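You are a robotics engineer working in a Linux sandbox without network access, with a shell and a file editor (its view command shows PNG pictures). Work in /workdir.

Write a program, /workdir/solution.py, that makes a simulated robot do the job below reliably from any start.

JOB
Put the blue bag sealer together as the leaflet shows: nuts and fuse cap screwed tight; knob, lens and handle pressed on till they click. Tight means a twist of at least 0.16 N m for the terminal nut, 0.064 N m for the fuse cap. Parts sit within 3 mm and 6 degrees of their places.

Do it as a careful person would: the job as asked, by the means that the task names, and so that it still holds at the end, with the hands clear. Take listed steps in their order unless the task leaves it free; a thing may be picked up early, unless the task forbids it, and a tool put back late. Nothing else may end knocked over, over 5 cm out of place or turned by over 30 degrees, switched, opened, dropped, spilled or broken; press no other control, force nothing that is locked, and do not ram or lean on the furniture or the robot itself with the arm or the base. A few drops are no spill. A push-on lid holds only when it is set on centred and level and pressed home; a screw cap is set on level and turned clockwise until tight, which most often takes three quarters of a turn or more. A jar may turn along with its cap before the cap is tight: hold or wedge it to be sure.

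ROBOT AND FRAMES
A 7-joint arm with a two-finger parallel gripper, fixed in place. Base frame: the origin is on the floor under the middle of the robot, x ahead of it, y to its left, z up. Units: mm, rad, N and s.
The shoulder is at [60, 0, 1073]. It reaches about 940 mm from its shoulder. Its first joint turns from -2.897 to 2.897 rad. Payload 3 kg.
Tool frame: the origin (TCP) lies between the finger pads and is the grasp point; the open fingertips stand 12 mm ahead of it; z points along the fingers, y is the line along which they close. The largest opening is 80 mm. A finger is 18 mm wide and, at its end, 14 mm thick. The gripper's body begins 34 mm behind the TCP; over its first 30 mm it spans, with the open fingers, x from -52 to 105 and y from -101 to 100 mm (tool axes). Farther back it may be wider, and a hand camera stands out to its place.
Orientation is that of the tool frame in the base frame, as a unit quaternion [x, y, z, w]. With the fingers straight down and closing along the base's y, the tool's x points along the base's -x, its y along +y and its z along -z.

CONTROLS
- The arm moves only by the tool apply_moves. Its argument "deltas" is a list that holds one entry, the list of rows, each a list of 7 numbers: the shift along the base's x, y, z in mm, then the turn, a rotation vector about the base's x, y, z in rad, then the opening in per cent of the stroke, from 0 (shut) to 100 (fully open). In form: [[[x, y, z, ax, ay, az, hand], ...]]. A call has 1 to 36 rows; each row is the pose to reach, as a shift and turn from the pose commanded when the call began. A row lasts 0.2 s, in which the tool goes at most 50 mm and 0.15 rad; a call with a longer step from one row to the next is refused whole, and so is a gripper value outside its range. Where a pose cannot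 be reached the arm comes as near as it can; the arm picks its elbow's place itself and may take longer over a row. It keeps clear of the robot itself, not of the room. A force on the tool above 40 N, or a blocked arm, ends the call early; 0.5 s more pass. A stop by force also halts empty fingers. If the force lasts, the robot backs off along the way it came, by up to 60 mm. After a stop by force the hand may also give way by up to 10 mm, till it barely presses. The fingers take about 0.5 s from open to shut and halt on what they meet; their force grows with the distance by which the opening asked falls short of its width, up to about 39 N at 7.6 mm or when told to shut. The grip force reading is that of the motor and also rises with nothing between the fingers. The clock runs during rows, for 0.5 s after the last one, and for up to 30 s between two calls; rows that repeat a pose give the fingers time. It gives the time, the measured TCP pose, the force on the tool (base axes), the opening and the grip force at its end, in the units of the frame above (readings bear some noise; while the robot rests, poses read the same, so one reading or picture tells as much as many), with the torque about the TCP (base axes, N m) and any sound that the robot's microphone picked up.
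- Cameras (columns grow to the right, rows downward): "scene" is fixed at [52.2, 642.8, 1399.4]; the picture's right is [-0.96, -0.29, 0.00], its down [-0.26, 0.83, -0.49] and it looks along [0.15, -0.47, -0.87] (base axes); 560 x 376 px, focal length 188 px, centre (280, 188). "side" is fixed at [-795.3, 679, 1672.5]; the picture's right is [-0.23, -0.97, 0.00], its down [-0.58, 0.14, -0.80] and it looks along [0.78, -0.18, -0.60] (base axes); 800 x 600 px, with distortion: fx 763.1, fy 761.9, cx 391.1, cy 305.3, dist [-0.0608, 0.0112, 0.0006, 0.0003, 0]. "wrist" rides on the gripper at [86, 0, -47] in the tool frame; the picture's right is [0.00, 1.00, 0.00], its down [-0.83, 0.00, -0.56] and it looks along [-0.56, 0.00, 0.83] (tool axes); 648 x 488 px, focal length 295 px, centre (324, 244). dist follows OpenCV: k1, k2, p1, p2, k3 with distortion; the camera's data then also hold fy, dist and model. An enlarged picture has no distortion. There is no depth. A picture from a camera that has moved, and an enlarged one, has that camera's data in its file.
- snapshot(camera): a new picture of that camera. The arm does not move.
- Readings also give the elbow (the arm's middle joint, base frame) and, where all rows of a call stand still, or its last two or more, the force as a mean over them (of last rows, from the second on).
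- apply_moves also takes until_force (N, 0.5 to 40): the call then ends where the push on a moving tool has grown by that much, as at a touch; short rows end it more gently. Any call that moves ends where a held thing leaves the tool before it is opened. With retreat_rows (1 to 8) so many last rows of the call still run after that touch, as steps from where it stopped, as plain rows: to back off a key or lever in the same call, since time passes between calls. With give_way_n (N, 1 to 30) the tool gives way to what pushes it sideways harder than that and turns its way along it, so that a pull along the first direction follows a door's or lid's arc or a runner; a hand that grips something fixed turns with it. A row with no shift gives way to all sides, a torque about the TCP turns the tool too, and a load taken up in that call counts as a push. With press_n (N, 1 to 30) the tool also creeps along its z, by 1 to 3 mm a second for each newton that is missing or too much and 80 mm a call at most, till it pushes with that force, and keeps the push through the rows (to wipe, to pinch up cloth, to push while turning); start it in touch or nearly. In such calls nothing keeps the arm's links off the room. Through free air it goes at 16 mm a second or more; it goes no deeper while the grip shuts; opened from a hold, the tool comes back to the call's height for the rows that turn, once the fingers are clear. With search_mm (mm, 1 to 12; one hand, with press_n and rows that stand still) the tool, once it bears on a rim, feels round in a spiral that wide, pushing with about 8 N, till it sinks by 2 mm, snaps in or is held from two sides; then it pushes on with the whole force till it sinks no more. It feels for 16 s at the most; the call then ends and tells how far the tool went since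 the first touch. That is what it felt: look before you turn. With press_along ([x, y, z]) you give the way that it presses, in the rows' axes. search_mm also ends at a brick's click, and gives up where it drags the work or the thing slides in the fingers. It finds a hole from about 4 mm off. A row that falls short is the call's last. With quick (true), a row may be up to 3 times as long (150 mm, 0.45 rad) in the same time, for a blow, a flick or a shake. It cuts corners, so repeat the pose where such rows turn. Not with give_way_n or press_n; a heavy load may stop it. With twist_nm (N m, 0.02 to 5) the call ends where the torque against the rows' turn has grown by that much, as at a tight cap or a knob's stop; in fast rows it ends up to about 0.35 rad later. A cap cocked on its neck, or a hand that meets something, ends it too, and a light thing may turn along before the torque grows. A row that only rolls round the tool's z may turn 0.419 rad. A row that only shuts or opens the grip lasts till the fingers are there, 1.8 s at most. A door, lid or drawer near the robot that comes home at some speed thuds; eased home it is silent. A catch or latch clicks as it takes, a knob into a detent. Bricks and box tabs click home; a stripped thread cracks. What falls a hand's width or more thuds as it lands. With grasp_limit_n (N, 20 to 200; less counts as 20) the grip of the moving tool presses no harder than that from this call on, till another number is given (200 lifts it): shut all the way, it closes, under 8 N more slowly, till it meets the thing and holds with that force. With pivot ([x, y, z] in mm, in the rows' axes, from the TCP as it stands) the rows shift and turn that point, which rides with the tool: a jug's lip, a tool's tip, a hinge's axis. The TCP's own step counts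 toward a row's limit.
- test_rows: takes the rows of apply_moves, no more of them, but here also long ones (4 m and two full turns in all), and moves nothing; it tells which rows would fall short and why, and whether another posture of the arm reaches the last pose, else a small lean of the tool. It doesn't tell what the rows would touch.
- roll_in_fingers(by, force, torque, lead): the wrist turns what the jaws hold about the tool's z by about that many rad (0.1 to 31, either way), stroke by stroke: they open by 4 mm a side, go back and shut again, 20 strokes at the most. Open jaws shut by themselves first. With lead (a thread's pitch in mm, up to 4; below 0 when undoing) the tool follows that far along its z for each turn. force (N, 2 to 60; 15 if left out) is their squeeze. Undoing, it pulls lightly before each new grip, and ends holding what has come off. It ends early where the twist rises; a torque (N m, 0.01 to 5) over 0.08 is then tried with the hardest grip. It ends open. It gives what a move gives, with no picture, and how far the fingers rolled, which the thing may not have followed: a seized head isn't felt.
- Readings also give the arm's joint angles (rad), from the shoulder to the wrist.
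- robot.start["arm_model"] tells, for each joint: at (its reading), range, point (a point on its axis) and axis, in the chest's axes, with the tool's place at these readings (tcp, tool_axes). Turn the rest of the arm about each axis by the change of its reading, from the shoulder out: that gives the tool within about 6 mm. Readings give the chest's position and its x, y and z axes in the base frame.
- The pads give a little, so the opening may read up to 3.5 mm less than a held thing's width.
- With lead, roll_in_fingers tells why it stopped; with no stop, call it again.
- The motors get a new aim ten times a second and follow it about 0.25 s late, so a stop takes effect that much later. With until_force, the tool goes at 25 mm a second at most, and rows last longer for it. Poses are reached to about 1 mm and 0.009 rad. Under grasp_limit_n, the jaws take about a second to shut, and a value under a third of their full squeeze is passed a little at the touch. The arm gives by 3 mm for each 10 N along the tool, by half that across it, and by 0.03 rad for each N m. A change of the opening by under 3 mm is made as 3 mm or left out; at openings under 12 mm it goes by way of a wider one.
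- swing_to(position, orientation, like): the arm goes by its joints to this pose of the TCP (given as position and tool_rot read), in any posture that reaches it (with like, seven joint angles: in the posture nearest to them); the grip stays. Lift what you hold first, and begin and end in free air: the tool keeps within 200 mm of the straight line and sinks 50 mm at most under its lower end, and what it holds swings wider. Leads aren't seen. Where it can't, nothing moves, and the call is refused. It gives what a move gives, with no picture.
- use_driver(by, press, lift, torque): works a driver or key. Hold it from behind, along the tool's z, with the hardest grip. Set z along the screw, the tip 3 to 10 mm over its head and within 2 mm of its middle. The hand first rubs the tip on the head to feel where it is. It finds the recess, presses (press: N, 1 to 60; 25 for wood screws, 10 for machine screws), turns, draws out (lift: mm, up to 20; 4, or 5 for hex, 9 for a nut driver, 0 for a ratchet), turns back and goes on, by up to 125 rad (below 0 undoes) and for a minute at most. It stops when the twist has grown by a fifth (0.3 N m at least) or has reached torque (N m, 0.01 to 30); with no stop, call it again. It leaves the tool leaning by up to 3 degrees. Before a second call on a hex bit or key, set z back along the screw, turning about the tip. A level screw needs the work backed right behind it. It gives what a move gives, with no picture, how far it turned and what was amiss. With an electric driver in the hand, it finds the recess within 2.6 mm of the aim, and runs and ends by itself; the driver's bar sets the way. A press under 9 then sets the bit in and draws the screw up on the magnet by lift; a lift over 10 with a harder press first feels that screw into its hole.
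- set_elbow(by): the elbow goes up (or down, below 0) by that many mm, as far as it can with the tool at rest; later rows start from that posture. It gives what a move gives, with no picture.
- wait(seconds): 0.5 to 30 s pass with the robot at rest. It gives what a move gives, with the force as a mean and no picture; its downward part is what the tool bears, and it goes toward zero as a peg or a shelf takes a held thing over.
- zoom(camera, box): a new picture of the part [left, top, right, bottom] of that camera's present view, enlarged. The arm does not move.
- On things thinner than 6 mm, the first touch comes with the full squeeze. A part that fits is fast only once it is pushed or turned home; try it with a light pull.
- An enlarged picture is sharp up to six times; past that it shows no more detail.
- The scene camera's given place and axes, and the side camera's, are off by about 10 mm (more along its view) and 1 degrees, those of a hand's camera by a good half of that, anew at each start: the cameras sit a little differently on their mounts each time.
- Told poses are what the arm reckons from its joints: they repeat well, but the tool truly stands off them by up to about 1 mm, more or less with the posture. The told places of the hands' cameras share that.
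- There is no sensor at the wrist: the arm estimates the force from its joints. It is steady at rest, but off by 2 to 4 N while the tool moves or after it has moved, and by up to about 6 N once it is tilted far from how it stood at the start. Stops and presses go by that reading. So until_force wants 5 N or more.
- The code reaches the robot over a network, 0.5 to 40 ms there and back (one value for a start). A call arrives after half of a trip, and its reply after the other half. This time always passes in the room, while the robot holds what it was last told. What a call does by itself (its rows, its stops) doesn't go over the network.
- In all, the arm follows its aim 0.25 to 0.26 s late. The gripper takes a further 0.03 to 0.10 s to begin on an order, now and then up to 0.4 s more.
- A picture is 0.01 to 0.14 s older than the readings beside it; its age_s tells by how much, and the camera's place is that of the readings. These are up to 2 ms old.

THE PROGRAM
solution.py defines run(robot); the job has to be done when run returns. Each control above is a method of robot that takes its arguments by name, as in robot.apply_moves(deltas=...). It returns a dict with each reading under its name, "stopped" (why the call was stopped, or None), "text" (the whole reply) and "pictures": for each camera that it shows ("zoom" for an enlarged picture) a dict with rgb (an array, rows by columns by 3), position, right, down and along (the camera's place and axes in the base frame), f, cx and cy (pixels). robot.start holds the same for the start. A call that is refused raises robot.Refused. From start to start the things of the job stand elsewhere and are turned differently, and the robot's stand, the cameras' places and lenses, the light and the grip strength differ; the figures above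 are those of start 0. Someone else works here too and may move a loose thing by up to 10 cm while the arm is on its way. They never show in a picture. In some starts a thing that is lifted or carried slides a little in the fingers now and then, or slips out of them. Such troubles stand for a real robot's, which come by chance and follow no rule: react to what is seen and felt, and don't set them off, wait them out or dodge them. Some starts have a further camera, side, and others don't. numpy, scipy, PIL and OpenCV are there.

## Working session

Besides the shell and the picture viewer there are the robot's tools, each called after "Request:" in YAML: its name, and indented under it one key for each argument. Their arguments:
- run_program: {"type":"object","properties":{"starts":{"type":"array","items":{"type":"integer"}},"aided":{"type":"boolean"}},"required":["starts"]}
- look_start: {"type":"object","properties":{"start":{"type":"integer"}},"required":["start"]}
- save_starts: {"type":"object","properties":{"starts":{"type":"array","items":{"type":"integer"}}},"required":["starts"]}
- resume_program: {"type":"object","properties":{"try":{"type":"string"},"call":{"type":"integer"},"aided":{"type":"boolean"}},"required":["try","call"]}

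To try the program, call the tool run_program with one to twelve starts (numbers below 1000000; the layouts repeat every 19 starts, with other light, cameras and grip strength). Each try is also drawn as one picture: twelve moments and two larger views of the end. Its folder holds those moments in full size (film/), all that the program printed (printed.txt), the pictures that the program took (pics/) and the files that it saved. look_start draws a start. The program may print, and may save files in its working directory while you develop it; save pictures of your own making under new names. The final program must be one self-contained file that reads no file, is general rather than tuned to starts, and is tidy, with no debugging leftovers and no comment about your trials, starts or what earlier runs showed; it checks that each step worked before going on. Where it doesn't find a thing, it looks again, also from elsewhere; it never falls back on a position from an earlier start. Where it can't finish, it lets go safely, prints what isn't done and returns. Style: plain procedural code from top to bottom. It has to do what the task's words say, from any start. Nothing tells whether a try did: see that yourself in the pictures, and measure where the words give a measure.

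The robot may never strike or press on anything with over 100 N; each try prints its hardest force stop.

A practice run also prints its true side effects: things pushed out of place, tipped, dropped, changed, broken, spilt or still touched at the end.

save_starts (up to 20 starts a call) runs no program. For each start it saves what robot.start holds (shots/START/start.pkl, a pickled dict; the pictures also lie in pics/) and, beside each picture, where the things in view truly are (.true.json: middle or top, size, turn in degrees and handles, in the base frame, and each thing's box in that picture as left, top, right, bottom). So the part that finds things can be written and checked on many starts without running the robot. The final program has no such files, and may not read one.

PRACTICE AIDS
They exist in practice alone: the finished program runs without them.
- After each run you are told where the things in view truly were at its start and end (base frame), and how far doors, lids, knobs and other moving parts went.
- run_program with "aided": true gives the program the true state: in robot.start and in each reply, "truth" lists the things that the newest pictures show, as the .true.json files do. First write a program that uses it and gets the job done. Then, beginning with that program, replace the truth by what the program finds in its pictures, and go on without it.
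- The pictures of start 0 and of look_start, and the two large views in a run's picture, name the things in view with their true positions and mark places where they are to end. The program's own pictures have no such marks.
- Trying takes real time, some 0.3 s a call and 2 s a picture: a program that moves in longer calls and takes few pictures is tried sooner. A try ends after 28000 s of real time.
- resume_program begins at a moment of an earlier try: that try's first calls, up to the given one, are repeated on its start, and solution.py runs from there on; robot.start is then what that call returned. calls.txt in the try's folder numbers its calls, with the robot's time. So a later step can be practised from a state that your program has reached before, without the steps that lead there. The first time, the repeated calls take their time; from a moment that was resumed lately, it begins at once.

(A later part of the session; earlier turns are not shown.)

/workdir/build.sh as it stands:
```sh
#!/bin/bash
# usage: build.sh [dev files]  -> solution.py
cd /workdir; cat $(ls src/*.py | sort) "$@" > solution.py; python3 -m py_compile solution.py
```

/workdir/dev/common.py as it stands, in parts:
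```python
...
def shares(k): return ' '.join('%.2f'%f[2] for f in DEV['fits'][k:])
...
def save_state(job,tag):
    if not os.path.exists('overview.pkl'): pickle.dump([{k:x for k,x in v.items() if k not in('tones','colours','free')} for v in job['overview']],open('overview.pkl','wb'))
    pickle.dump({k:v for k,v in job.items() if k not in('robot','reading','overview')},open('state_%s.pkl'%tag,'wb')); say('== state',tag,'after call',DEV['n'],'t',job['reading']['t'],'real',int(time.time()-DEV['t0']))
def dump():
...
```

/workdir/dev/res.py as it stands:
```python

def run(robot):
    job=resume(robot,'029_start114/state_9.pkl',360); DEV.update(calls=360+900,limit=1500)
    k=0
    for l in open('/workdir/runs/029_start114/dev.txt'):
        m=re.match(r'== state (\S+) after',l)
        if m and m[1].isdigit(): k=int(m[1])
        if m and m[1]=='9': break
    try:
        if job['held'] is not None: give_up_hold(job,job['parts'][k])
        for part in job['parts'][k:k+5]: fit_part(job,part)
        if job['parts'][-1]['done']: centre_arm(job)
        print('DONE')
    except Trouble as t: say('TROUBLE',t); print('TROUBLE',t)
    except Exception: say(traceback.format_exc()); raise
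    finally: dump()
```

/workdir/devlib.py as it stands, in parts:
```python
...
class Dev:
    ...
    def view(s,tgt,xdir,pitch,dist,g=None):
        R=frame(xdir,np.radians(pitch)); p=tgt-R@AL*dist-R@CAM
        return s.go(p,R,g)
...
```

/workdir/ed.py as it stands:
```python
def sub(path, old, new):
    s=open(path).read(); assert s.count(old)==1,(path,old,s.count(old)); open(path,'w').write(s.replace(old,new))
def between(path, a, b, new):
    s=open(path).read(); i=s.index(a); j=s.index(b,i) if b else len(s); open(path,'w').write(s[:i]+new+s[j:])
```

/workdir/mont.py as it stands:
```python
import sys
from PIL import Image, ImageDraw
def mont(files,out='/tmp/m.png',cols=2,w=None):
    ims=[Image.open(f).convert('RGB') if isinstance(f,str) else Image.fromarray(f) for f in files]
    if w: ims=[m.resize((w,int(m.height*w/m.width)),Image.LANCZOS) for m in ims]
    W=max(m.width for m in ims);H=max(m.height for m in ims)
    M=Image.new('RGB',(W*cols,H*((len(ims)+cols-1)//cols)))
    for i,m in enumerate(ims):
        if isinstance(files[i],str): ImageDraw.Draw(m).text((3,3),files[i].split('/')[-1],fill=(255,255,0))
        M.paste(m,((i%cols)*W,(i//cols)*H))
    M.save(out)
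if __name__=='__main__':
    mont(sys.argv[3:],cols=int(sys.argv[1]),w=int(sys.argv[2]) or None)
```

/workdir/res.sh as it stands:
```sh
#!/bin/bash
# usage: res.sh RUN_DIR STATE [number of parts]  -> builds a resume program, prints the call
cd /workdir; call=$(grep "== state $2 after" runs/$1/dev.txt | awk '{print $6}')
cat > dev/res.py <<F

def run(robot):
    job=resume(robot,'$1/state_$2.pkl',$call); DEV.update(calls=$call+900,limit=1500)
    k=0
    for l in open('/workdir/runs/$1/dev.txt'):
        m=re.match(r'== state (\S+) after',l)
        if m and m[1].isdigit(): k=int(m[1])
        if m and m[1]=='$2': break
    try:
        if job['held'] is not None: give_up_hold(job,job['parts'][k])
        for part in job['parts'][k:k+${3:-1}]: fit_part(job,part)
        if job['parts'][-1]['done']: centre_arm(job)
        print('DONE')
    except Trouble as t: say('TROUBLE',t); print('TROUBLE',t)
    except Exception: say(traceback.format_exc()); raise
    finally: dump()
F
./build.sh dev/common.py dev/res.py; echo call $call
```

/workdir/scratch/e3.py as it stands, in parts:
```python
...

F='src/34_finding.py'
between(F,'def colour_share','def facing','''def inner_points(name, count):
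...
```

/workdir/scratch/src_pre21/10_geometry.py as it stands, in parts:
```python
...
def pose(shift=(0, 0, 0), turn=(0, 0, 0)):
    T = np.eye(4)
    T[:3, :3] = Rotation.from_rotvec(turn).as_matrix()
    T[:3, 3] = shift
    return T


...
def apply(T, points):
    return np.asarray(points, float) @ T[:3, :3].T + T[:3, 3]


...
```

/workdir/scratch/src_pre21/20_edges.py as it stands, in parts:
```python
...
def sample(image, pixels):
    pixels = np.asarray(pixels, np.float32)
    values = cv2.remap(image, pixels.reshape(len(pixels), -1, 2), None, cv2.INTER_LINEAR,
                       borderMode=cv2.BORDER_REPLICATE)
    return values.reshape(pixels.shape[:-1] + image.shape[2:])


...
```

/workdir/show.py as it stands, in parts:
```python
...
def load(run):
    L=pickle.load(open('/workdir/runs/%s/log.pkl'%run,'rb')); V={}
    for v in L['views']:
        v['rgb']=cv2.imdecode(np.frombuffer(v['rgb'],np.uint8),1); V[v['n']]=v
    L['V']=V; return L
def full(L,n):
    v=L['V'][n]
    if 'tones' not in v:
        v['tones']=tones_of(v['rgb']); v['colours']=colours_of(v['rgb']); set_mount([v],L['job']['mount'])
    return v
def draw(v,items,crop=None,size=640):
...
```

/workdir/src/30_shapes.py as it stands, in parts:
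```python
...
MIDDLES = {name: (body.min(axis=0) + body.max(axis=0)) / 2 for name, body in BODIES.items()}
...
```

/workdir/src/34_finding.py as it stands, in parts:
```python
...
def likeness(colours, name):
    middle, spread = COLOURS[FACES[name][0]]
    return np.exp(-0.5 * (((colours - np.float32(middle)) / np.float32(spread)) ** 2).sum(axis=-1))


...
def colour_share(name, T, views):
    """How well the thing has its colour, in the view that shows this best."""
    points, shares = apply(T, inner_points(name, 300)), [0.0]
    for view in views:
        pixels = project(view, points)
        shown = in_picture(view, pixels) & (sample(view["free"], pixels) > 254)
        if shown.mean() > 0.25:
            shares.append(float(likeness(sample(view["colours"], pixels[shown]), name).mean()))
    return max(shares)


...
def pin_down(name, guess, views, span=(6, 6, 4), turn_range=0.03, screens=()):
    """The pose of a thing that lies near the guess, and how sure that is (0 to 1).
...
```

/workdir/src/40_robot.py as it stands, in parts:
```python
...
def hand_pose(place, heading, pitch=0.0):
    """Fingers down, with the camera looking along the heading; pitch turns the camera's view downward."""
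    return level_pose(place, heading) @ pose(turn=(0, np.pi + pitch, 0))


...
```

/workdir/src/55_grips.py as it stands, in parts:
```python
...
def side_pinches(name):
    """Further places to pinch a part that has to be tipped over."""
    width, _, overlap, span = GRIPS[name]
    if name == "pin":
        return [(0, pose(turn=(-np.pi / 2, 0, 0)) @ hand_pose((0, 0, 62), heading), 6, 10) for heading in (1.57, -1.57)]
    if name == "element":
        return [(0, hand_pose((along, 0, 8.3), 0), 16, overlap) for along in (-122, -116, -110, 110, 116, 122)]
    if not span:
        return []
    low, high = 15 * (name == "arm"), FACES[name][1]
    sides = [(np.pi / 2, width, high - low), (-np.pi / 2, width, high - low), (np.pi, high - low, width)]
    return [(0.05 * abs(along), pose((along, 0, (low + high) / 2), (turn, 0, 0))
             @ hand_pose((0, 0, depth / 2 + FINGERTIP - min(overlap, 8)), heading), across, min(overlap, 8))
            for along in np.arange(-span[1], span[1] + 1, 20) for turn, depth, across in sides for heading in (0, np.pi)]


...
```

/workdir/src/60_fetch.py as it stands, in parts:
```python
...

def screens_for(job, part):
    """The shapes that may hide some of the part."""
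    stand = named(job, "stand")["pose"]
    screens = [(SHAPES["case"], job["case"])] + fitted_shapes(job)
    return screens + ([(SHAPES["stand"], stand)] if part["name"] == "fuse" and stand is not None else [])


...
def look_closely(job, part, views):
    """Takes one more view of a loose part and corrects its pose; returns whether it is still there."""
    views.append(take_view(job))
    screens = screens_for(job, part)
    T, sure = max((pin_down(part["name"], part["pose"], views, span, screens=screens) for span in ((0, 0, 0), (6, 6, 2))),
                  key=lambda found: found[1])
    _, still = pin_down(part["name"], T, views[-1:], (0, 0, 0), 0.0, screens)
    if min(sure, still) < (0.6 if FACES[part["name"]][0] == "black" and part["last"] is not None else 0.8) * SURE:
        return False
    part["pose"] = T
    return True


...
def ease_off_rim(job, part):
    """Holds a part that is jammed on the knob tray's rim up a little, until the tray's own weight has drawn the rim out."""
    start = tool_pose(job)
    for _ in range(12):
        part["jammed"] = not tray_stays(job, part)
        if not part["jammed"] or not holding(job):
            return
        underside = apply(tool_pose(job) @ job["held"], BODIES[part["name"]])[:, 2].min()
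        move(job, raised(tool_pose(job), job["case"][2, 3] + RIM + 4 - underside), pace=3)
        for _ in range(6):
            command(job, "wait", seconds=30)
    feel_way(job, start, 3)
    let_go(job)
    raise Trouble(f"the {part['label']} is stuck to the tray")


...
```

```bash
cd /workdir && cat > /tmp/e.py <<'E'
from ed import *
sub('src/60_fetch.py','RIM + 4 - underside','RIM + 1 - underside')
between('src/60_fetch.py','    screens = screens_for(job, part)\n    T, sure = max((pin_down','    _, still =','''    screens, guesses = screens_for(job, part), [(part["pose"], (0, 0, 0)), (part["pose"], (6, 6, 2))]
    if part["name"] == "pin" and part["pose"][2, 1] < 0.1:
        guesses.append((part["pose"] @ PIN_TIPPED, (6, 6, 2)))
    T, sure = max((pin_down(part["name"], guess, views, span, screens=screens) for guess, span in guesses),
                  key=lambda found: found[1])
''')
sub('src/60_fetch.py','''def screens_for(job, part):''','''# The hinge pin's head overhangs its rests, so a jolt tips it like this.
PIN_TIPPED = pose((0, 20, 0), (0.3, 0, 0)) @ pose((0, -20, 0))


def screens_for(job, part):''')
E
./py /tmp/e.py; cat > scratch/t_pinlook.py <<'E'
from show import *
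import show,re
np.set_printoptions(suppress=True,precision=1,linewidth=200)
_pd=show.pin_down; S=[]
def f2(*a,**k):
    r=_pd(*a,**k); S.append(round(r[1],2)); return r
show.pin_down=f2; ims=[]
for d in ['/workdir/runs/032_start0/dev.txt','/workdir/runs/032_start19/dev.txt']+sorted(glob.glob('/workdir/runs/02[459]_*/dev.txt')):
    run=d.split('/')[-2]; t=open(d).read()
    if run[:3]=='032': ns=[int(x) for x in re.findall(r'look#(\d+)',t)[-2:]]; st='9'
    elif '## hinge pin' in t: ns=[int(x) for x in re.findall(r'look#(\d+) True',t.split('## hinge pin')[1])[:2]]; st='12'
    else: continue
    L=load(run); job=pickle.load(open('/workdir/runs/%s/state_%s.pkl'%(run,st),'rb')); part=job['parts'][12]; views=[]; out=''
    if part['pose'] is None: continue
    for n in ns:
        show.take_view=lambda job:full(L,n); S.clear(); ok=look_closely(job,part,views); out+=' %s %s %.2f'%(ok,S,part['pose'][2,1])
    tr=[t for t in views[-1]['truth'] or [] if t['name']=='hinge pin'] if views else []
    print(run,out,'true tilt',tr[0]['tilt'] if tr else None, tr[0]['centre']-apply(part['pose'],MIDDLES['pin']) if tr else '')
    if run=='032_start0': ims=[draw(v,[('pin',part['pose'],[])],True,size=400) for v in views]
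mont(ims,cols=2)
E
./py scratch/t_pinlook.py
```

```text
032_start0  True [0.57, 0.57, 0.66, 0.65] 0.36 True [0.55, 0.55, 0.53] 0.31 true tilt 108 [-1.   0.1 -0.9]
032_start19  True [0.34, 0.65, 0.54, 0.65] -0.00 True [0.63, 0.63, 0.54, 0.65] -0.00 true tilt 90 [-1.  -0.7  0.8]
024_start40  True [0.59, 0.59, 0.41, 0.59] 0.00 True [0.59, 0.59, 0.5, 0.65] 0.00 true tilt 90 [-0.7 -0.3  0.5]
024_start41  True [0.61, 0.61, 0.53, 0.62] -0.00 True [0.61, 0.61, 0.44, 0.72] -0.00 true tilt 90 [-1.  -1.4  0.3]
024_start44  True [0.53, 0.53, 0.43, 0.53] -0.00 True [0.52, 0.52, 0.41, 0.55] 0.00 true tilt 90 [-1.9 -0.9 -0.4]
024_start51  True [0.64, 0.64, 0.52, 0.62] -0.00 True [0.58, 0.58, 0.44, 0.65] -0.00 true tilt 90 [-1.6 -1.3 -0.9]
024_start56  True [0.6, 0.6, 0.49, 0.61] 0.00 True [0.5, 0.5, 0.42, 0.63] 0.00 true tilt 90 [-0.4 -0.3 -0.2]
024_start58  True [0.64, 0.64, 0.53, 0.64] -0.00 True [0.62, 0.62, 0.47, 0.73] -0.00 true tilt 90 [-0.5 -0.2 -0.4]
024_start68  True [0.63, 0.63, 0.51, 0.63] -0.00 True [0.64, 0.64, 0.46, 0.64] -0.00 true tilt 90 [-0.2 -0.6  0.9]
025_start31  True [0.65, 0.65, 0.51, 0.63] 0.00 True [0.57, 0.57, 0.48, 0.68] 0.00 true tilt 90 [-1.  -0.6  0.2]
025_start54  True [0.59, 0.59, 0.46, 0.6] -0.00 True [0.61, 0.61, 0.45, 0.6] -0.00 true tilt 90 [-1.1  0.9 -0.2]
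025_start55  True [0.64, 0.64, 0.48, 0.63] 0.00 True [0.57, 0.57, 0.5, 0.67] 0.00 true tilt 90 [-0.8  0.6 -0.3]
025_start60  True [0.58, 0.58, 0.49, 0.59] -0.00 True [0.52, 0.52, 0.41, 0.63] -0.00 true tilt 90 [-0.2 -0.2  0.5]
025_start61  True [0.59, 0.59, 0.47, 0.58] -0.00 True [0.51, 0.51, 0.47, 0.57] -0.00 true tilt 90 [-1.1 -1.8  0.4]
025_start62  True [0.57, 0.57, 0.47, 0.57] -0.00 True [0.53, 0.53, 0.26, 0.59] -0.00 true tilt 90 [-1.1 -0.6 -0.5]
025_start63  True [0.61, 0.61, 0.44, 0.61] -0.00 True [0.55, 0.55, 0.41, 0.68] -0.00 true tilt 90 [-0.9 -0.5  0.3]
025_start64  True [0.61, 0.61, 0.46, 0.61] 0.00 True [0.58, 0.58, 0.47, 0.66] 0.00 true tilt 90 [-0.9 -0.8 -0.3]
029_start112  True [0.63, 0.63, 0.5, 0.62] -0.00 True [0.6, 0.6, 0.44, 0.65] -0.00 true tilt 90 [-0.4 -1.3  0.5]
029_start113  True [0.39, 0.39, 0.5, 0.49] 0.36 True [0.5, 0.5, 0.63] 0.37 true tilt 112 [-1.  -1.1  1.1]
029_start115  True [0.61, 0.61, 0.52, 0.61] -0.00 True [0.56, 0.56, 0.46, 0.66] -0.00 true tilt 90 [-1.5 -0.3  0.6]
029_start116  True [0.59, 0.59, 0.47, 0.59] -0.00 True [0.61, 0.61, 0.51, 0.62] -0.00 true tilt 90 [-2.  -1.4  0.4]
029_start117  True [0.66, 0.66, 0.55, 0.66] -0.00 True [0.62, 0.62, 0.42, 0.7] -0.00 true tilt 90 [ 0.1 -0.6 -0.3]
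029_start118  True [0.6, 0.6, 0.5, 0.59] -0.00 True [0.54, 0.54, 0.46, 0.65] -0.00 true tilt 90 [-1.4 -0.2 -0. ]
029_start119  True [0.67, 0.67, 0.54, 0.67] -0.00 True [0.57, 0.57, 0.44, 0.6] -0.00 true tilt 90 [-0.7 -0.3 -0.8]
```

```bash
cd /workdir && for r in 020 023 024 025 029; do ./py drops.py $r 260 | grep -B1 -E "SLIP|TROUBLE" | grep -v '^--'; done | cut -c1-290; grep -l "left the" runs/027_*/calls.txt; head -c 600 runs/027_start100/calls.txt
```

```text
===== 020_start7
  terminal nut b | g+ SLIP found [ 290 -155 4] [0 0 0] (T [ 291 -156 10] yaw 2 tilt 0 [ 4 17]) (T [ 265 -132 10] yaw -123 tilt 0 [ 4 17]) g+ on+ I+
  insulating bar | g- g- g- g- g- g- g- g- **bar does not sit right
  pressure arm | g+ on+ I- g+ on+ I- g+ SLIP **re arm is not in sight
===== 023_start10
  terminal nut a | g+ SLIP found [ 180 -188 -1] [0 0 0] (T [ 180 -188 5] yaw -28 tilt 0 [ 0 13]) (T [-75 12 75] yaw 96 tilt 0 [69 82]) g+ on+ I+
===== 023_start40
  back clamp rai | g+ SLIP found [-345 21 11] [ 2 -1 3074] (T [-349 -17 16] yaw -4 tilt 0 [12 21]) (T [-345 21 16] yaw -4 tilt 0 [12 21]) g+ on+ I+
===== 024_start40
  back clamp rai | g+ SLIP found [-312 22 11] [ 3 -1 3071] (T [-349 -16 16] yaw -4 tilt 0 [12 21]) (T [-312 23 16] yaw -4 tilt 0 [12 21]) g+ on+ I+
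===== 024_start44
  insulating bar | g+ SLIP found [-360 -119 12 ] [ -2 1 -3085] (T [-360 -120 15] yaw 3 tilt 0 [12 20]) g+ on+ I+
===== 025_start0
  timer knob | g+ SLIP found [ 149 -130 5] [0 0 0] (T [ 149 -130 14] yaw 160 tilt 1 [ 5 22]) g+ down0.02 gone g- **r knob is not in sight
===== 029_start112
  pressure arm | gone g- found [ -15 -118 -0] [ 1 -2 122] (T [ -14 -118 22 ] yaw 7 tilt 0 [ 0 45]) g+ SLIP down0.01 found [ -5 -147 0] [ 2 -2 12] (T [ -5 -147 22] yaw 0 tilt 0 [ 0 45]) g+ down0.00 g+ on+ I+
===== 029_start113
  insulating bar | g+ SLIP I- g+ on+ I+
  pressure arm | g+ SLIP down0.02 found [ -19 -128 0] [ 1 -1 -44] (T [ -18 -127 22] yaw -3 tilt 0 [ 0 45]) g+ down0.02 g+ on+ I+
===== 029_start114
  terminal nut a | g+ SLIP found [ 310 -117 3] [0 0 0] (T [-74 11 75] yaw 65 tilt 0 [69 82]) (T [ 311 -118 9] yaw -70 tilt 0 [ 4 17]) g+ on+ I+
  timer knob | g+ down0.01 g+ SLIP found [ 134 -137 5 ] [0 0 0] (T [ 135 -136 13] yaw 156 tilt 1 [ 5 22]) g+ down0.01 gone g- found [-10 38 78 ] [ 1333 -1334 1121] (T [ 404 -586 -691] yaw -85 tilt 174 [-702 -682]) gone g-
1 3.2 s apply_moves
2 3.2 s snapshot
3 4.8 s apply_moves
4 4.8 s snapshot
5 16.6 s apply_moves
6 16.6 s snapshot
7 19.1 s apply_moves
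8 19.2 s snapshot
9 21.3 s apply_moves
10 21.4 s snapshot
11 24.7 s apply_moves
12 24.7 s snapshot
13 26.9 s apply_moves
14 26.9 s snapshot
15 31.5 s apply_moves
16 31.5 s snapshot
17 33.7 s apply_moves
18 33.7 s snapshot
19 36.1 s apply_moves
20 36.1 s snapshot
21 66.0 s apply_moves
22 66.0 s snapshot
23 67.8 s apply_moves
24 67.8 s snapshot
25 69.5 s apply_moves
26 71.4 s apply_moves
27 72.5 s apply_moves
28 73.6 s apply_moves
29 73.7 s snapshot
30 81.9 s appl
```

```bash
cd /workdir; grep -h "== state d" runs/028_start1{07,08,09,10,11}/dev.txt | tr '\n' ';' | sed 's/== state //g; s/after call//g; s/ t [0-9.]* real [0-9]*//g'; echo; grep -n "DROP" runs/028_start110/dev.txt | head -2; ./res.sh 028_start110 d2 1
```

```text
d1  32;d2  86;d5  270;d8  1453;d9  1504;d11  1652;d13  1772;d1  32;d2  86;d5  259;d6  658;d7  712;d10  800;d2  59;d3  108;d4  228;d2  55;d3  172;d4  219;d5  432;d6  494;d7  564;d1  32;d4  173;d5  275;d7  833;d9  960;d11  1035;
31:  !! DROP heating element at [-23.2 -15.2 128.2] call 55
112:  !! DROP fuse at [259.3 -50.5  62. ] call 172
call 55
```

Request:
resume_program:
  try: "runs/028_start110"
  call: 55
  aided: true

```text
start 110: the program ran to its end; ended at 591 s after 151 calls; force stops 0; side effects: none; picture: runs/033_start110/film.png
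truly, at the start (base frame, mm): blue sealer case middle [393.0, 467.0, 757.0], turned -51.0 degrees; insulating bar middle [61.0, 637.0, 718.0], turned -48.0 degrees; heating element middle [93.0, 665.0, 715.0], turned -48.0 degrees; clamp rail middle [158.0, 723.0, 718.0], turned -48.0 degrees; clamp rail middle [188.0, 750.0, 718.0], turned -48.0 degrees; strip cover middle [126.0, 694.0, 719.0], turned -48.0 degrees; ceramic fuse middle [610.0, 112.0, 722.0], turned -37.0 degrees; blue pressure arm middle [278.0, 401.0, 724.0], turned -41.0 degrees; hinge pin middle [686.0, 211.0, 720.0], turned -37.0 degrees; terminal nut middle [529.0, 245.0, 712.0], turned 105.0 degrees; terminal nut middle [649.0, 161.0, 712.0], turned 136.0 degrees; fuse cap middle [600.0, 334.0, 719.0], turned 48.0 degrees; timer knob middle [570.0, 191.0, 714.0], turned 141.0 degrees; lamp lens middle [601.0, 143.0, 713.0], turned 61.0 degrees; arm handle middle [638.0, 253.0, 716.0], turned -41.0 degrees; icing crumb middle [450.0, 747.0, 943.0], turned -45.0 degrees
truly, at the end (base frame, mm): blue sealer case middle [393.0, 467.0, 757.0], turned -51.0 degrees; insulating bar middle [425.0, 447.0, 766.0], turned -50.0 degrees; heating element middle [327.0, 511.0, 763.0], turned -50.0 degrees; clamp rail middle [158.0, 723.0, 718.0], turned -48.0 degrees; clamp rail middle [188.0, 750.0, 718.0], turned -48.0 degrees; strip cover middle [126.0, 694.0, 719.0], turned -48.0 degrees; blue pressure arm middle [278.0, 401.0, 724.0], turned -41.0 degrees; hinge pin middle [686.0, 211.0, 720.0], turned -37.0 degrees; terminal nut middle [529.0, 245.0, 712.0], turned 105.0 degrees; terminal nut middle [649.0, 161.0, 712.0], turned 136.0 degrees; fuse cap middle [600.0, 334.0, 719.0], turned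 48.0 degrees; timer knob middle [570.0, 191.0, 714.0], turned 141.0 degrees; lamp lens middle [601.0, 143.0, 713.0], turned 61.0 degrees; arm handle middle [638.0, 253.0, 716.0], turned -41.0 degrees; strip tray middle [124.0, 693.0, 708.0], turned -48.0 degrees; crumpled film bag middle [258.0, 919.0, 710.0], its own corners [[267.0, 852.0, 710.0], [321.0, 896.0, 711.0], [252.0, 982.0, 709.0], [198.0, 938.0, 709.0]], 100% lying open
TROUBLE the heating element is not in sight
```

```bash
cd /workdir && cut -c1-200 runs/033_start110/dev.txt | head -40; n=$(grep -m1 -o "look#[0-9]*" runs/033_start110/dev.txt | cut -d# -f2); ./py show.py 033_start110 $n:element $((n+2)):element
```

```text
== state 1 after call 58 t 129.8 real 27
## heating element
  !! LOOK_FOR heating element
   case#62 True 0.74 0.74 [ 0.2 -0.   0.4] [ 0  0 -1]
   hunt [60, 62, 64] [-54.  -15.2   0. ] 70 -> 0.86 [-75.8 -22.7  60.6] [    1     0 -3128] slant 0.00 8.5s
   hunt [66, 68, 70] [-75.8 -22.7  60.6] 29 -> 0.81 [-75.9 -22.7  60.5] [    1     0 -3129] slant 0.00 9.8s
  found [-75.9 -22.7  60.5] [    1     0 -3129]
   TRUE heating element [-76.  -23.   60.4] yaw 1 tilt 7 [59. 63.]
   choice [122.    0.    8.3] !! REGRASP cost 34 lean/roll -0.00 0.00 pitch 0.00 head -3.13 swing 0.0 gap 4.8 low 56.6 2.6s
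   look#72 False 0.95 0.95 0.95 [-0.  0.  0.] [0 0 0] at [-75.9 -22.7  60.5] [    1     0 -3129]
  grip False w 80.0 force 0.0 at [-197.5  -24.1  203.5 heading -3.12 wrist 0.22
  !! LOOK_FOR heating element
   case#76 True 0.75 0.75 [ 0.3  0.  -0.3] [0 0 0]
   hunt [74, 76, 78] [-75.9 -22.7   0. ] 70 -> 0.73 [-76.2 -22.6  60.7] [ 0 -1 14] slant 0.00 9.5s
   hunt [80, 82, 84] [-76.2 -22.6  60.7] 29 -> 0.72 [-76.1 -22.6  60.7] [    1     0 -3129] slant 0.00 9.5s
  found [-76.1 -22.6  60.7] [    1     0 -3129]
   TRUE heating element [-76.2 -23.   60.7] yaw 1 tilt 7 [59. 63.]
   choice [122.    0.    8.3] !! REGRASP cost 34 lean/roll -0.00 0.00 pitch 0.00 head -3.13 swing 0.0 gap 5.0 low 56.7 2.7s
   look#86 False 0.94 0.94 0.94 [0. 0. 0.] [0 0 0] at [-76.1 -22.6  60.7] [    1     0 -3129]
  grip False w 80.0 force 0.0 at [-197.7  -23.9  203.5 heading -3.13 wrist 0.22
  !! LOOK_FOR heating element
   case#90 True 0.76 0.76 [-0.2 -0.1 -0.1] [0 0 0]
   hunt [88, 90, 92] [-76.1 -22.6   0. ] 70 -> 0.60 [-75.9 -22.6  60.8] [    1     0 -3129] slant 0.00 9.9s
   hunt [94, 96, 98] [-75.9 -22.6  60.8] 29 -> 0.57 [-75.9 -22.6  60.6] [    0     0 -3129] slant 0.00 9.6s
  found [-75.9 -22.6  60.6] [    0     0 -3129]
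   TRUE heating element [-76.  -22.9  60.8] yaw 1 tilt 7 [59. 63.]
   choice [122.    0.    8.3] !! REGRASP cost 34 lean/roll -0.00 0.00 pitch 0.00 head -3.13 swing 0.0 gap 4.9 low 56.6 2.3s
   look#100 False 0.94 0.94 0.94 [0. 0. 0.] [0 0 0] at [-75.9 -22.6  60.6] [    0     0 -3129]
  grip False w 80.0 force 0.0 at [-198.3  -23.7  203.6 heading -3.13 wrist 0.22
  !! LOOK_FOR heating element
   case#104 True 0.75 0.75 [ 0.1 -0.   0.1] [ 0  0 -1]
   hunt [102, 104, 106] [-75.9 -22.6   0. ] 70 -> 0.50 [-75.8 -22.6  60.7] [ 0  0 14] slant 0.00 9.8s
   hunt [108, 110, 112] [-75.8 -22.6  60.7] 29 -> 0.47 [-75.9 -22.6  60.8] [    0     0 -3128] slant 0.00 9.6s
  found [-75.9 -22.6  60.8] [    0     0 -3128]
   TRUE heating element [-76.1 -22.9  60.7] yaw 1 tilt 7 [59. 63.]
   choice [122.    0.    8.3] !! REGRASP cost 34 lean/roll -0.00 0.00 pitch 0.00 head -3.13 swing 0.0 gap 5.1 low 56.8 2.6s
   look#114 False 0.94 0.94 0.94 [0. 0. 0.] [0 0 0] at [-75.9 -22.6  60.8] [    0     0 -3128]
  grip False w 80.0 force 0.1 at [-197.7  -24.4  204.3 heading -3.12 wrist 0.22
  !! LOOK_FOR heating element
   case#118 True 0.77 0.77 [-0.   0.3  0.1] [0 0 0]
72 [('element', 0.95, 'pin_down'), ('element', 0.95, 'pin_down'), ('element', 0.95, 'pin_down')]
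74 []
```

View /tmp/m.png

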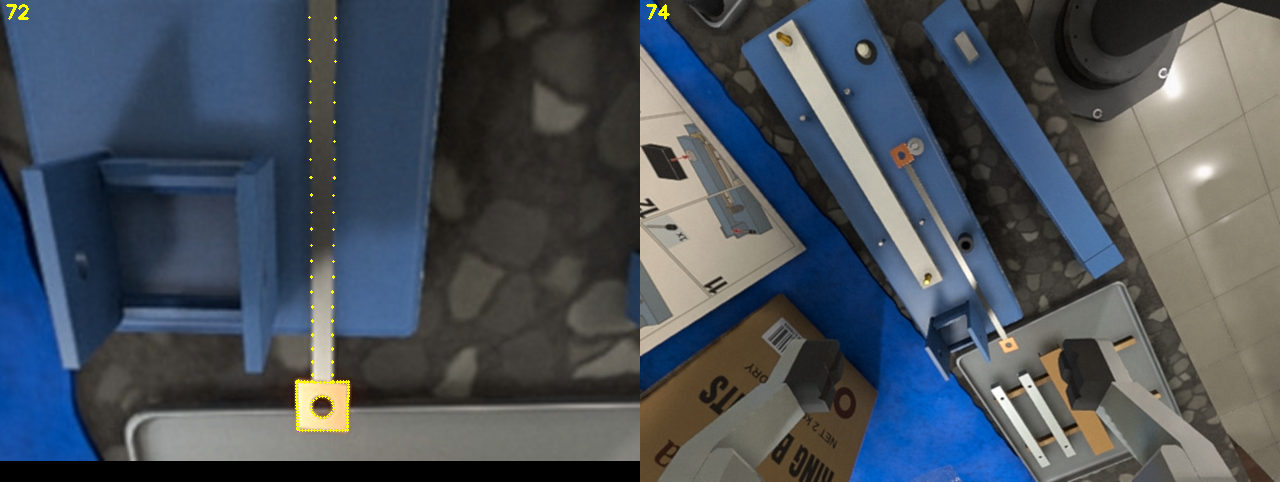

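```bash
cd /workdir && cat > /tmp/e.py <<'E'
from ed import *
sub('src/34_finding.py','''    """How well the thing has its colour, in the view that shows this best."""''','''    """How well the thing has its colour, in the view that shows this best; glare on metal counts for some."""''')
sub('src/34_finding.py','''            shares.append(float(likeness(sample(view["colours"], pixels[shown]), name).mean()))''','''            glare = (sample(view["rgb"], pixels[shown])[:, 0] > 240) * (name in ("element", "nut"))
            shares.append(float(np.maximum(likeness(sample(view["colours"], pixels[shown]), name), 0.2 * glare).mean()))''')
sub('src/55_grips.py','''[(0, hand_pose((along, 0, 8.3), 0), 16, overlap) for along in (-122, -116, -110, 110, 116, 122)]''','''[(abs(along) - 110, hand_pose((along, 0, 8.3), 0), 16, overlap) for along in (-122, -116, -110, 110, 116, 122)]''')
E
./py /tmp/e.py; ./res.sh 028_start110 d2 1
```

```text
call 55
```

Request:
resume_program:
  try: "runs/028_start110"
  call: 55
  aided: true

```text
start 110: the program ran to its end; ended at 273 s after 69 calls; force stops 0; side effects: none; picture: runs/034_start110/film.png
truly, at the start (base frame, mm): blue sealer case middle [393.0, 467.0, 757.0], turned -51.0 degrees; insulating bar middle [61.0, 637.0, 718.0], turned -48.0 degrees; heating element middle [93.0, 665.0, 715.0], turned -48.0 degrees; clamp rail middle [158.0, 723.0, 718.0], turned -48.0 degrees; clamp rail middle [188.0, 750.0, 718.0], turned -48.0 degrees; strip cover middle [126.0, 694.0, 719.0], turned -48.0 degrees; ceramic fuse middle [610.0, 112.0, 722.0], turned -37.0 degrees; blue pressure arm middle [278.0, 401.0, 724.0], turned -41.0 degrees; hinge pin middle [686.0, 211.0, 720.0], turned -37.0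 degrees; terminal nut middle [529.0, 245.0, 712.0], turned 105.0 degrees; terminal nut middle [649.0, 161.0, 712.0], turned 136.0 degrees; fuse cap middle [600.0, 334.0, 719.0], turned 48.0 degrees; timer knob middle [570.0, 191.0, 714.0], turned 141.0 degrees; lamp lens middle [601.0, 143.0, 713.0], turned 61.0 degrees; arm handle middle [638.0, 253.0, 716.0], turned -41.0 degrees; icing crumb middle [450.0, 747.0, 943.0], turned -45.0 degrees
truly, at the end (base frame, mm): blue sealer case middle [393.0, 467.0, 757.0], turned -51.0 degrees; insulating bar middle [425.0, 447.0, 766.0], turned -50.0 degrees; heating element middle [424.0, 447.0, 771.0], turned -50.0 degrees; clamp rail middle [158.0, 723.0, 718.0], turned -48.0 degrees; clamp rail middle [188.0, 750.0, 718.0], turned -48.0 degrees; strip cover middle [126.0, 694.0, 719.0], turned -48.0 degrees; blue pressure arm middle [278.0, 401.0, 724.0], turned -41.0 degrees; hinge pin middle [686.0, 211.0, 720.0], turned -37.0 degrees; terminal nut middle [529.0, 245.0, 712.0], turned 105.0 degrees; terminal nut middle [649.0, 161.0, 712.0], turned 136.0 degrees; fuse cap middle [600.0, 334.0, 719.0], turned 48.0 degrees; timer knob middle [570.0, 191.0, 714.0], turned 141.0 degrees; lamp lens middle [601.0, 143.0, 713.0], turned 61.0 degrees; arm handle middle [638.0, 253.0, 716.0], turned -41.0 degrees; bag sealer leaflet middle [712.0, 469.0, 841.0], turned -46.0 degrees; knob tray middle [605.0, 204.0, 712.0], turned -37.0 degrees
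DONE
```

```bash
cd /workdir && cut -c1-200 runs/034_start110/dev.txt | grep -v "case#" | head -50
```

```text
== state 1 after call 58 t 129.8 real 1
## heating element
  !! LOOK_FOR heating element
   hunt [60, 62, 64] [-54.  -15.2   0. ] 70 -> 0.86 [-75.9 -22.7  60.7] [    2     0 -3128] slant 0.00 8.9s
   hunt [66, 68, 70] [-75.9 -22.7  60.7] 29 -> 0.84 [-76.  -22.9  60.5] [    0     0 -3129] slant 0.00 8.8s
  found [-76.  -22.9  60.5] [    0     0 -3129]
   TRUE heating element [-76.  -23.1  60.5] yaw 1 tilt 7 [59. 63.]
   choice [112.1   0.    8. ] !! REGRASP cost 37 lean/roll 0.30 0.00 pitch 0.30 head -3.13 swing 0.0 gap 7.2 low 54.1 2.2s
   look#72 True 0.94 0.94 0.94 [-0.5  0.2  0. ] [ 0  0 -2] at [-75.6 -23.1  60.5] [    0     0 -3130]
   choice [112.1   0.    8. ] !! REGRASP cost 37 lean/roll 0.30 0.00 pitch 0.30 head -3.13 swing 0.0 gap 7.1 low 54.1 2.1s
   look#74 True 0.89 0.89 0.82 [ 0.4  0.1 -0.9] [0 0 0] at [-76.  -23.2  59.6] [    0     0 -3130]
  grip True w 15.0 force 37.9 at [-188.2  -23.5   67.  heading -3.13 wrist 0.23
   held#79 True 0.77 0.78 [0.3 0.4 0.7] [ 1  0 -3] w 15.0
   transport True [-454.3 -113.    43.1] 3.4s
  #81 apply {'until_force': 8.0} [-454.1 -113.    43.1] F [-1.1, 0.1, 2.1] w 15.0 | out of reach, approached as far as the arm can: row 1 (row 1: the arm is stretched; short by 4.0 mm and 0.0 rad)
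  #82 apply {'until_force': 8.0} [-452.7 -113.4   32.7] F [-0.6, 0.1, 1.5] w 15.0 | out of reach, approached as far as the arm can: row 5 (row 5: the arm is stretched; short by 4.0 mm and 0.0 rad)
  !! SET_DOWN at [-452.7 -113.4   32.7] hand z [0.3, -0.0, -0.96] slant 0.00 low 25.4
  !! LOOK_FOR heating element
   hunt [87, 89, 91] [-340.8 -109.1    0. ] 70 -> 0.84 [-340.6 -108.2   12.1] [ 0  1 36] slant 0.00 9.5s
   hunt [93, 95, 97] [-340.6 -108.2   12.1] 29 -> 0.81 [-340.6 -108.3   12. ] [   -2     0 -3105] slant 0.00 9.3s
  found [-340.6 -108.3   12. ] [   -2     0 -3105]
   TRUE heating element [-341.2 -108.3   12.8] yaw 3 tilt 0 [12. 13.]
   choice [-30.    0.    8.3] direct cost 2 lean/roll -0.00 -0.00 pitch -0.00 head -3.11 swing 0.0 gap 4.1 low 7.9 0.1s
   look#99 True 0.84 0.84 0.84 [-0.2 -0.  -0. ] [0 0 0] at [-340.4 -108.2   12. ] [   -2     0 -3105]
   choice [-30.    0.    8.3] direct cost 2 lean/roll -0.00 -0.00 pitch -0.00 head -3.10 swing 0.0 gap 3.9 low 7.9 0.1s
   look#101 True 0.79 0.79 0.76 [-0.3  0.2 -0.1] [0 0 0] at [-340.1 -108.4   12. ] [   -2     0 -3105]
  grip True w 4.8 force 37.7 at [-310.2 -107.5   20.  heading -3.10 wrist 0.03
   held#106 True 0.77 0.59 [-0.7  0.1  0.3] [ 0  1 -3] w 4.8
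   transport True [65.8 11.8 96.9] 4.0s
   held#109 True 0.91 0.91 [ 0.  -0.   0.1] [0 0 1] w 4.8
   held#111 True 0.89 0.71 [ 0.  -0.   0.1] [0 0 0] w 4.8
   held#113 True 0.90 0.64 [ 0. -0. -0.] [0 0 0] w 4.8
   held#115 True 0.86 0.86 [-0.  -0.1  0.4] [0 3 1] w 4.8
   held#117 True 0.87 0.84 [-0. -0.  0.] [0 1 0] w 4.8
   held#119 True 0.81 0.81 [-0.   0.   0.1] [0 2 0] w 4.8
  set_on True [-0.1 -0.4  5.6]
   seat#124 0.7 0.76 0.76 0.76 0.77 [-0.  -0.4 -0. ] [-3 -2 -3]
  INSPECT element True 0.76 0.76 0.76 0.77 [-0.  -0.4 -0. ] [-3 -2 -3]
   TRUE heating element [35.  11.4 68.6] yaw 1 tilt 0 [68. 69.]
```

```bash
cd /workdir && ./res.sh 028_start108 d5 1
```

```text
call 259
```

Request:
resume_program:
  try: "runs/028_start108"
  call: 259
  aided: true

```text
start 108: the program ran to its end; ended at 1200 s after 188 calls; force stops 0; side effects: none; picture: runs/035_start108/film.png
truly, at the start (base frame, mm): blue sealer case middle [417.0, 418.0, 757.0], turned -43.0 degrees; insulating bar middle [70.0, 543.0, 718.0], turned -48.0 degrees; heating element middle [102.0, 571.0, 715.0], turned -48.0 degrees; clamp rail middle [167.0, 630.0, 718.0], turned -48.0 degrees; clamp rail middle [197.0, 656.0, 718.0], turned -48.0 degrees; strip cover middle [135.0, 600.0, 719.0], turned -48.0 degrees; ceramic fuse middle [579.0, 50.0, 722.0], turned -50.0 degrees; blue pressure arm middle [347.0, 319.0, 724.0], turned 126.0 degrees; hinge pin middle [674.0, 130.0, 720.0], turned -50.0 degrees; terminal nut middle [494.0, 142.0, 712.0], turned -50.0 degrees; terminal nut middle [513.0, 104.0, 712.0], turned 91.0 degrees; fuse cap middle [562.0, 166.0, 719.0], turned -20.0 degrees; timer knob middle [605.0, 129.0, 714.0], turned -74.0 degrees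; lamp lens middle [627.0, 68.0, 713.0], turned -135.0 degrees; arm handle middle [614.0, 213.0, 716.0], turned -50.0 degrees; serving spoon middle [519.0, 663.0, 982.0], turned 86.0 degrees
truly, at the end (base frame, mm): blue sealer case middle [417.0, 418.0, 757.0], turned -43.0 degrees; insulating bar middle [451.0, 403.0, 766.0], turned -43.0 degrees; heating element middle [451.0, 404.0, 771.0], turned -42.0 degrees; clamp rail middle [172.0, 641.0, 718.0], turned -48.0 degrees; clamp rail middle [194.0, 653.0, 718.0], turned -48.0 degrees; strip cover middle [450.0, 401.0, 776.0], turned -42.0 degrees; blue pressure arm middle [347.0, 319.0, 724.0], turned 126.0 degrees; hinge pin middle [674.0, 130.0, 720.0], turned -50.0 degrees; terminal nut middle [532.0, 329.0, 778.0], turned -117.0 degrees; terminal nut middle [370.0, 478.0, 778.0], turned 51.0 degrees; fuse cap middle [562.0, 166.0, 719.0], turned -20.0 degrees; timer knob middle [605.0, 129.0, 714.0], turned -74.0 degrees; lamp lens middle [627.0, 68.0, 713.0], turned -135.0 degrees; arm handle middle [614.0, 213.0, 716.0], turned -50.0 degrees; bag sealer leaflet middle [711.0, 394.0, 841.0], turned -43.0 degrees; taped biscuit carton middle [527.0, 684.0, 822.0], turned -43.0 degrees
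DONE
```

```bash
cd /workdir && cut -c1-200 runs/035_start108/dev.txt | grep -v "case#" | head -60
```

```text
== state 4 after call 262 t 837.2 real 277
## strip cover
  !! LOOK_FOR strip cover
   hunt [264, 266, 268] [-222.1  -37.5    0. ] 70 -> 0.75 [-233.1  -91.1   23.2] [ 682 3058   -3] slant 3.13 9.2s
   hunt [270, 272, 274] [-233.1  -91.1   18.3] 26 -> 0.80 [-233.   -90.7   22.5] [ 681 3058   -2] slant 3.13 7.6s
  found [-233.   -90.7   22.5] [ 681 3058   -2]
   TRUE strip cover [-233.3  -90.2   17. ] yaw -25 tilt 179 [12. 23.]
   choice [ 0.  0. -4.] !! REGRASP cost 158 lean/roll 3.14 0.00 pitch 0.01 head 2.70 swing 0.0 gap 3.3 low 14.2 0.2s
   look#276 True 0.83 0.83 0.83 [ 0.  -0.1 -0. ] [0 0 1] at [-233.   -90.7   22.5] [ 683 3058   -2]
   choice [ 0.  0. -4.] !! REGRASP cost 158 lean/roll 3.14 0.00 pitch 0.01 head 2.70 swing 0.0 gap 3.4 low 14.2 0.2s
   look#278 True 0.80 0.80 0.81 [-0.1  0.2 -0.3] [ 0 -1  0] at [-232.9  -90.6   22.8] [ 682 3057   -2]
  grip True w 27.6 force 33.1 at [-232.8  -90.3   27.4 heading 2.71 wrist -0.16
   held#283 True 0.58 0.59 [ 0.  -0.  -0.1] [0 6 2] w 27.6
   transport True [-331.2  -67.7  114.8] 2.9s
  #285 apply {'until_force': 8.0} [-332.   -65.9   99.9] F [0.3, -1.3, 1.0] w 27.6 | stopped in row 7: touch
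  !! SET_DOWN at [-331.8  -65.9   99.4] hand z [-0.0, -0.98, -0.18] slant 1.75 low 82.5
  !! LOOK_FOR strip cover
   hunt [291, 293, 295] [-331.   -56.8    0. ] 70 -> 0.70 [-332.   -75.5   22.4] [-3138   142     3] slant 3.14 7.0s
   hunt [297, 299, 301] [-332.   -75.5   17.5] 26 -> 0.70 [-331.8  -75.3   21.9] [-3138   142     3] slant 3.14 6.3s
  found [-331.8  -75.3   21.9] [-3138   142     3]
   TRUE strip cover [-332.6  -74.7   17. ] yaw -5 tilt 180 [12. 22.]
   choice [ 0. -0. -4.] !! REGRASP cost 166 lean/roll 3.14 0.00 pitch -0.00 head 3.05 swing 0.0 gap 10.6 low 13.7 0.3s
   look#303 True 0.73 0.73 0.73 [ 0.4 -0.3  0. ] [0 0 0] at [-331.3  -75.    21.9] [-3138   143     3]
   choice [ 0. -0. -4.] !! REGRASP cost 166 lean/roll 3.14 0.00 pitch -0.00 head 3.05 swing 0.0 gap 10.6 low 13.7 0.3s
   look#305 True 0.74 0.74 0.74 [-0.1  0.1 -0.2] [0 0 0] at [-331.4  -75.1   22.1] [-3138   143     2]
  grip True w 27.6 force 33.2 at [-331.4  -74.9   26.3 heading 3.05 wrist 0.05
   held#310 True 0.54 0.55 [-0. -0. -0.] [-1 -5  0] w 27.6
   transport True [-331.5  -66.7  113.1] 2.4s
  #312 apply {'until_force': 8.0} [-331.7  -66.6   99.6] F [1.0, -0.4, 2.8] w 27.6 | stopped in row 6: touch
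  !! SET_DOWN at [-331.7  -66.6   99.6] hand z [0.0, -0.98, -0.18] slant 1.75 low 82.9
  !! LOOK_FOR strip cover
   hunt [317, 319, 321] [-330.9  -57.8    0. ] 70 -> 0.63 [-328.4  -37.3   12.9] [310 -46 -93] slant 0.31 7.9s
   hunt [323, 325, 327] [-328.7  -38.8   17.5] 26 -> 0.59 [-328.8  -36.1    9. ] [ -19 -374 3032] slant 0.25 6.5s
  found [-328.8  -36.1    9. ] [ -19 -374 3032]
   TRUE strip cover [-329.9  -39.4   20.9] yaw -5 tilt 161 [12. 30.]
   choice [-30.   0.  14.] direct cost 85 lean/roll -0.00 0.00 pitch 0.00 head 3.05 swing 0.0 gap -5.9 low 2.7 3.4s
   look#329 True 0.70 0.70 0.69 [-0.4  1.5  0. ] [123  -2  -1] at [-328.5  -37.6    8.6] [  -7 -186 3047]
   choice [-40.   0.  10.] direct cost 84 lean/roll -0.00 0.00 pitch -0.00 head 3.05 swing 0.0 gap -7.8 low 2.4 3.9s
   look#331 True 0.57 0.57 0.53 [-0.3  0.1  1.8] [25  4  0] at [-328.2  -38.    10.4] [ -12 -147 3050]
  #333 apply {'until_force': 8.0} [-288.9  -42.4   31.2] F [0.8, -0.1, 1.4] w 38.1 | stopped in row 6: touch
  #334 apply {'until_force': 8.0} [-288.7  -42.2   31.1] F [0.8, -0.9, 2.4] w 38.1 | stopped in row 3: touch
  grip False w 80.1 force 0.1 at [-288.9  -45.7   75.8 heading 3.05 wrist 0.14
   choice [-30.   0.  10.] direct cost 84 lean/roll -0.00 0.00 pitch 0.00 head 3.05 swing 0.0 gap -8.1 low 5.2 4.4s
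   look#339 True 0.57 0.57 0.60 [ 0.5 -0.7 -0. ] [  3 -45   3] at [-328.6  -37.2   10.5] [  57 -146 3054]
   choice [80. -0. 20.] direct cost 35 lean/roll -0.00 0.00 pitch -0.04 head 3.06 swing 0.0 gap 1.4 low 18.1 1.5s
   look#341 True 0.57 0.57 0.81 [-0.3 -0.1 -2.9] [13 32 -4] at [-328.4  -36.9    7.6] [   9 -123 3050]
  grip True w 27.3 force 33.0 at [-408.4  -30.7   28.  heading 3.06 wrist 0.00
   held#347 True 0.40 0.60 [ 1.3 -0.1 -2.6] [-1 -6 -3] w 27.3
   transport True [-47.1  12.2 113.9] 3.5s
   held#350 True 0.56 0.56 [-0.5  0.   0.1] [-2 -4  0] w 27.3
   held#352 True 0.63 0.62 [-0.6 -0.   0.1] [ 0 -1  0] w 27.3
   held#355 True 0.60 0.62 [-0.  -0.   0.1] [-1 -4  0] w 27.3
  set_on True [-0.2 -0.6  0.9]
   seat#360 4.3 0.75 0.75 0.77 0.60 [-0.5  3.3 -0.1] [-11  -1  -9]
   seat#362 4.1 0.72 0.72 0.72 0.68 [-0.5  2.7  0.1] [-11  -4 -12]
  INSPECT cover False 0.75 0.75 0.77 0.60 0.72 0.72 0.72 0.68 [-0.5  2.7  0.1] [-11  -4 -12]
   TRUE strip cover [34.2 11.7 73.6] yaw 0 tilt 180 [69. 79.]
   choice [30. -0. 20.] direct cost 29 lean/roll -0.00 0.00 pitch 0.00 head 3.13 swing 0.0 gap 1.4 low 68.9 6.7s
   look#364 True 0.62 0.57 0.63 [ 0.5 -2.4 -0. ] [0 0 5] at [34.9 12.3 61.2] [-11  -4  -7]
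   choice [30. -0. 12.] direct cost 9 lean/roll -0.00 0.00 pitch 0.00 head 3.13 swing 0.0 gap 0.7 low 61.0 0.8s
```

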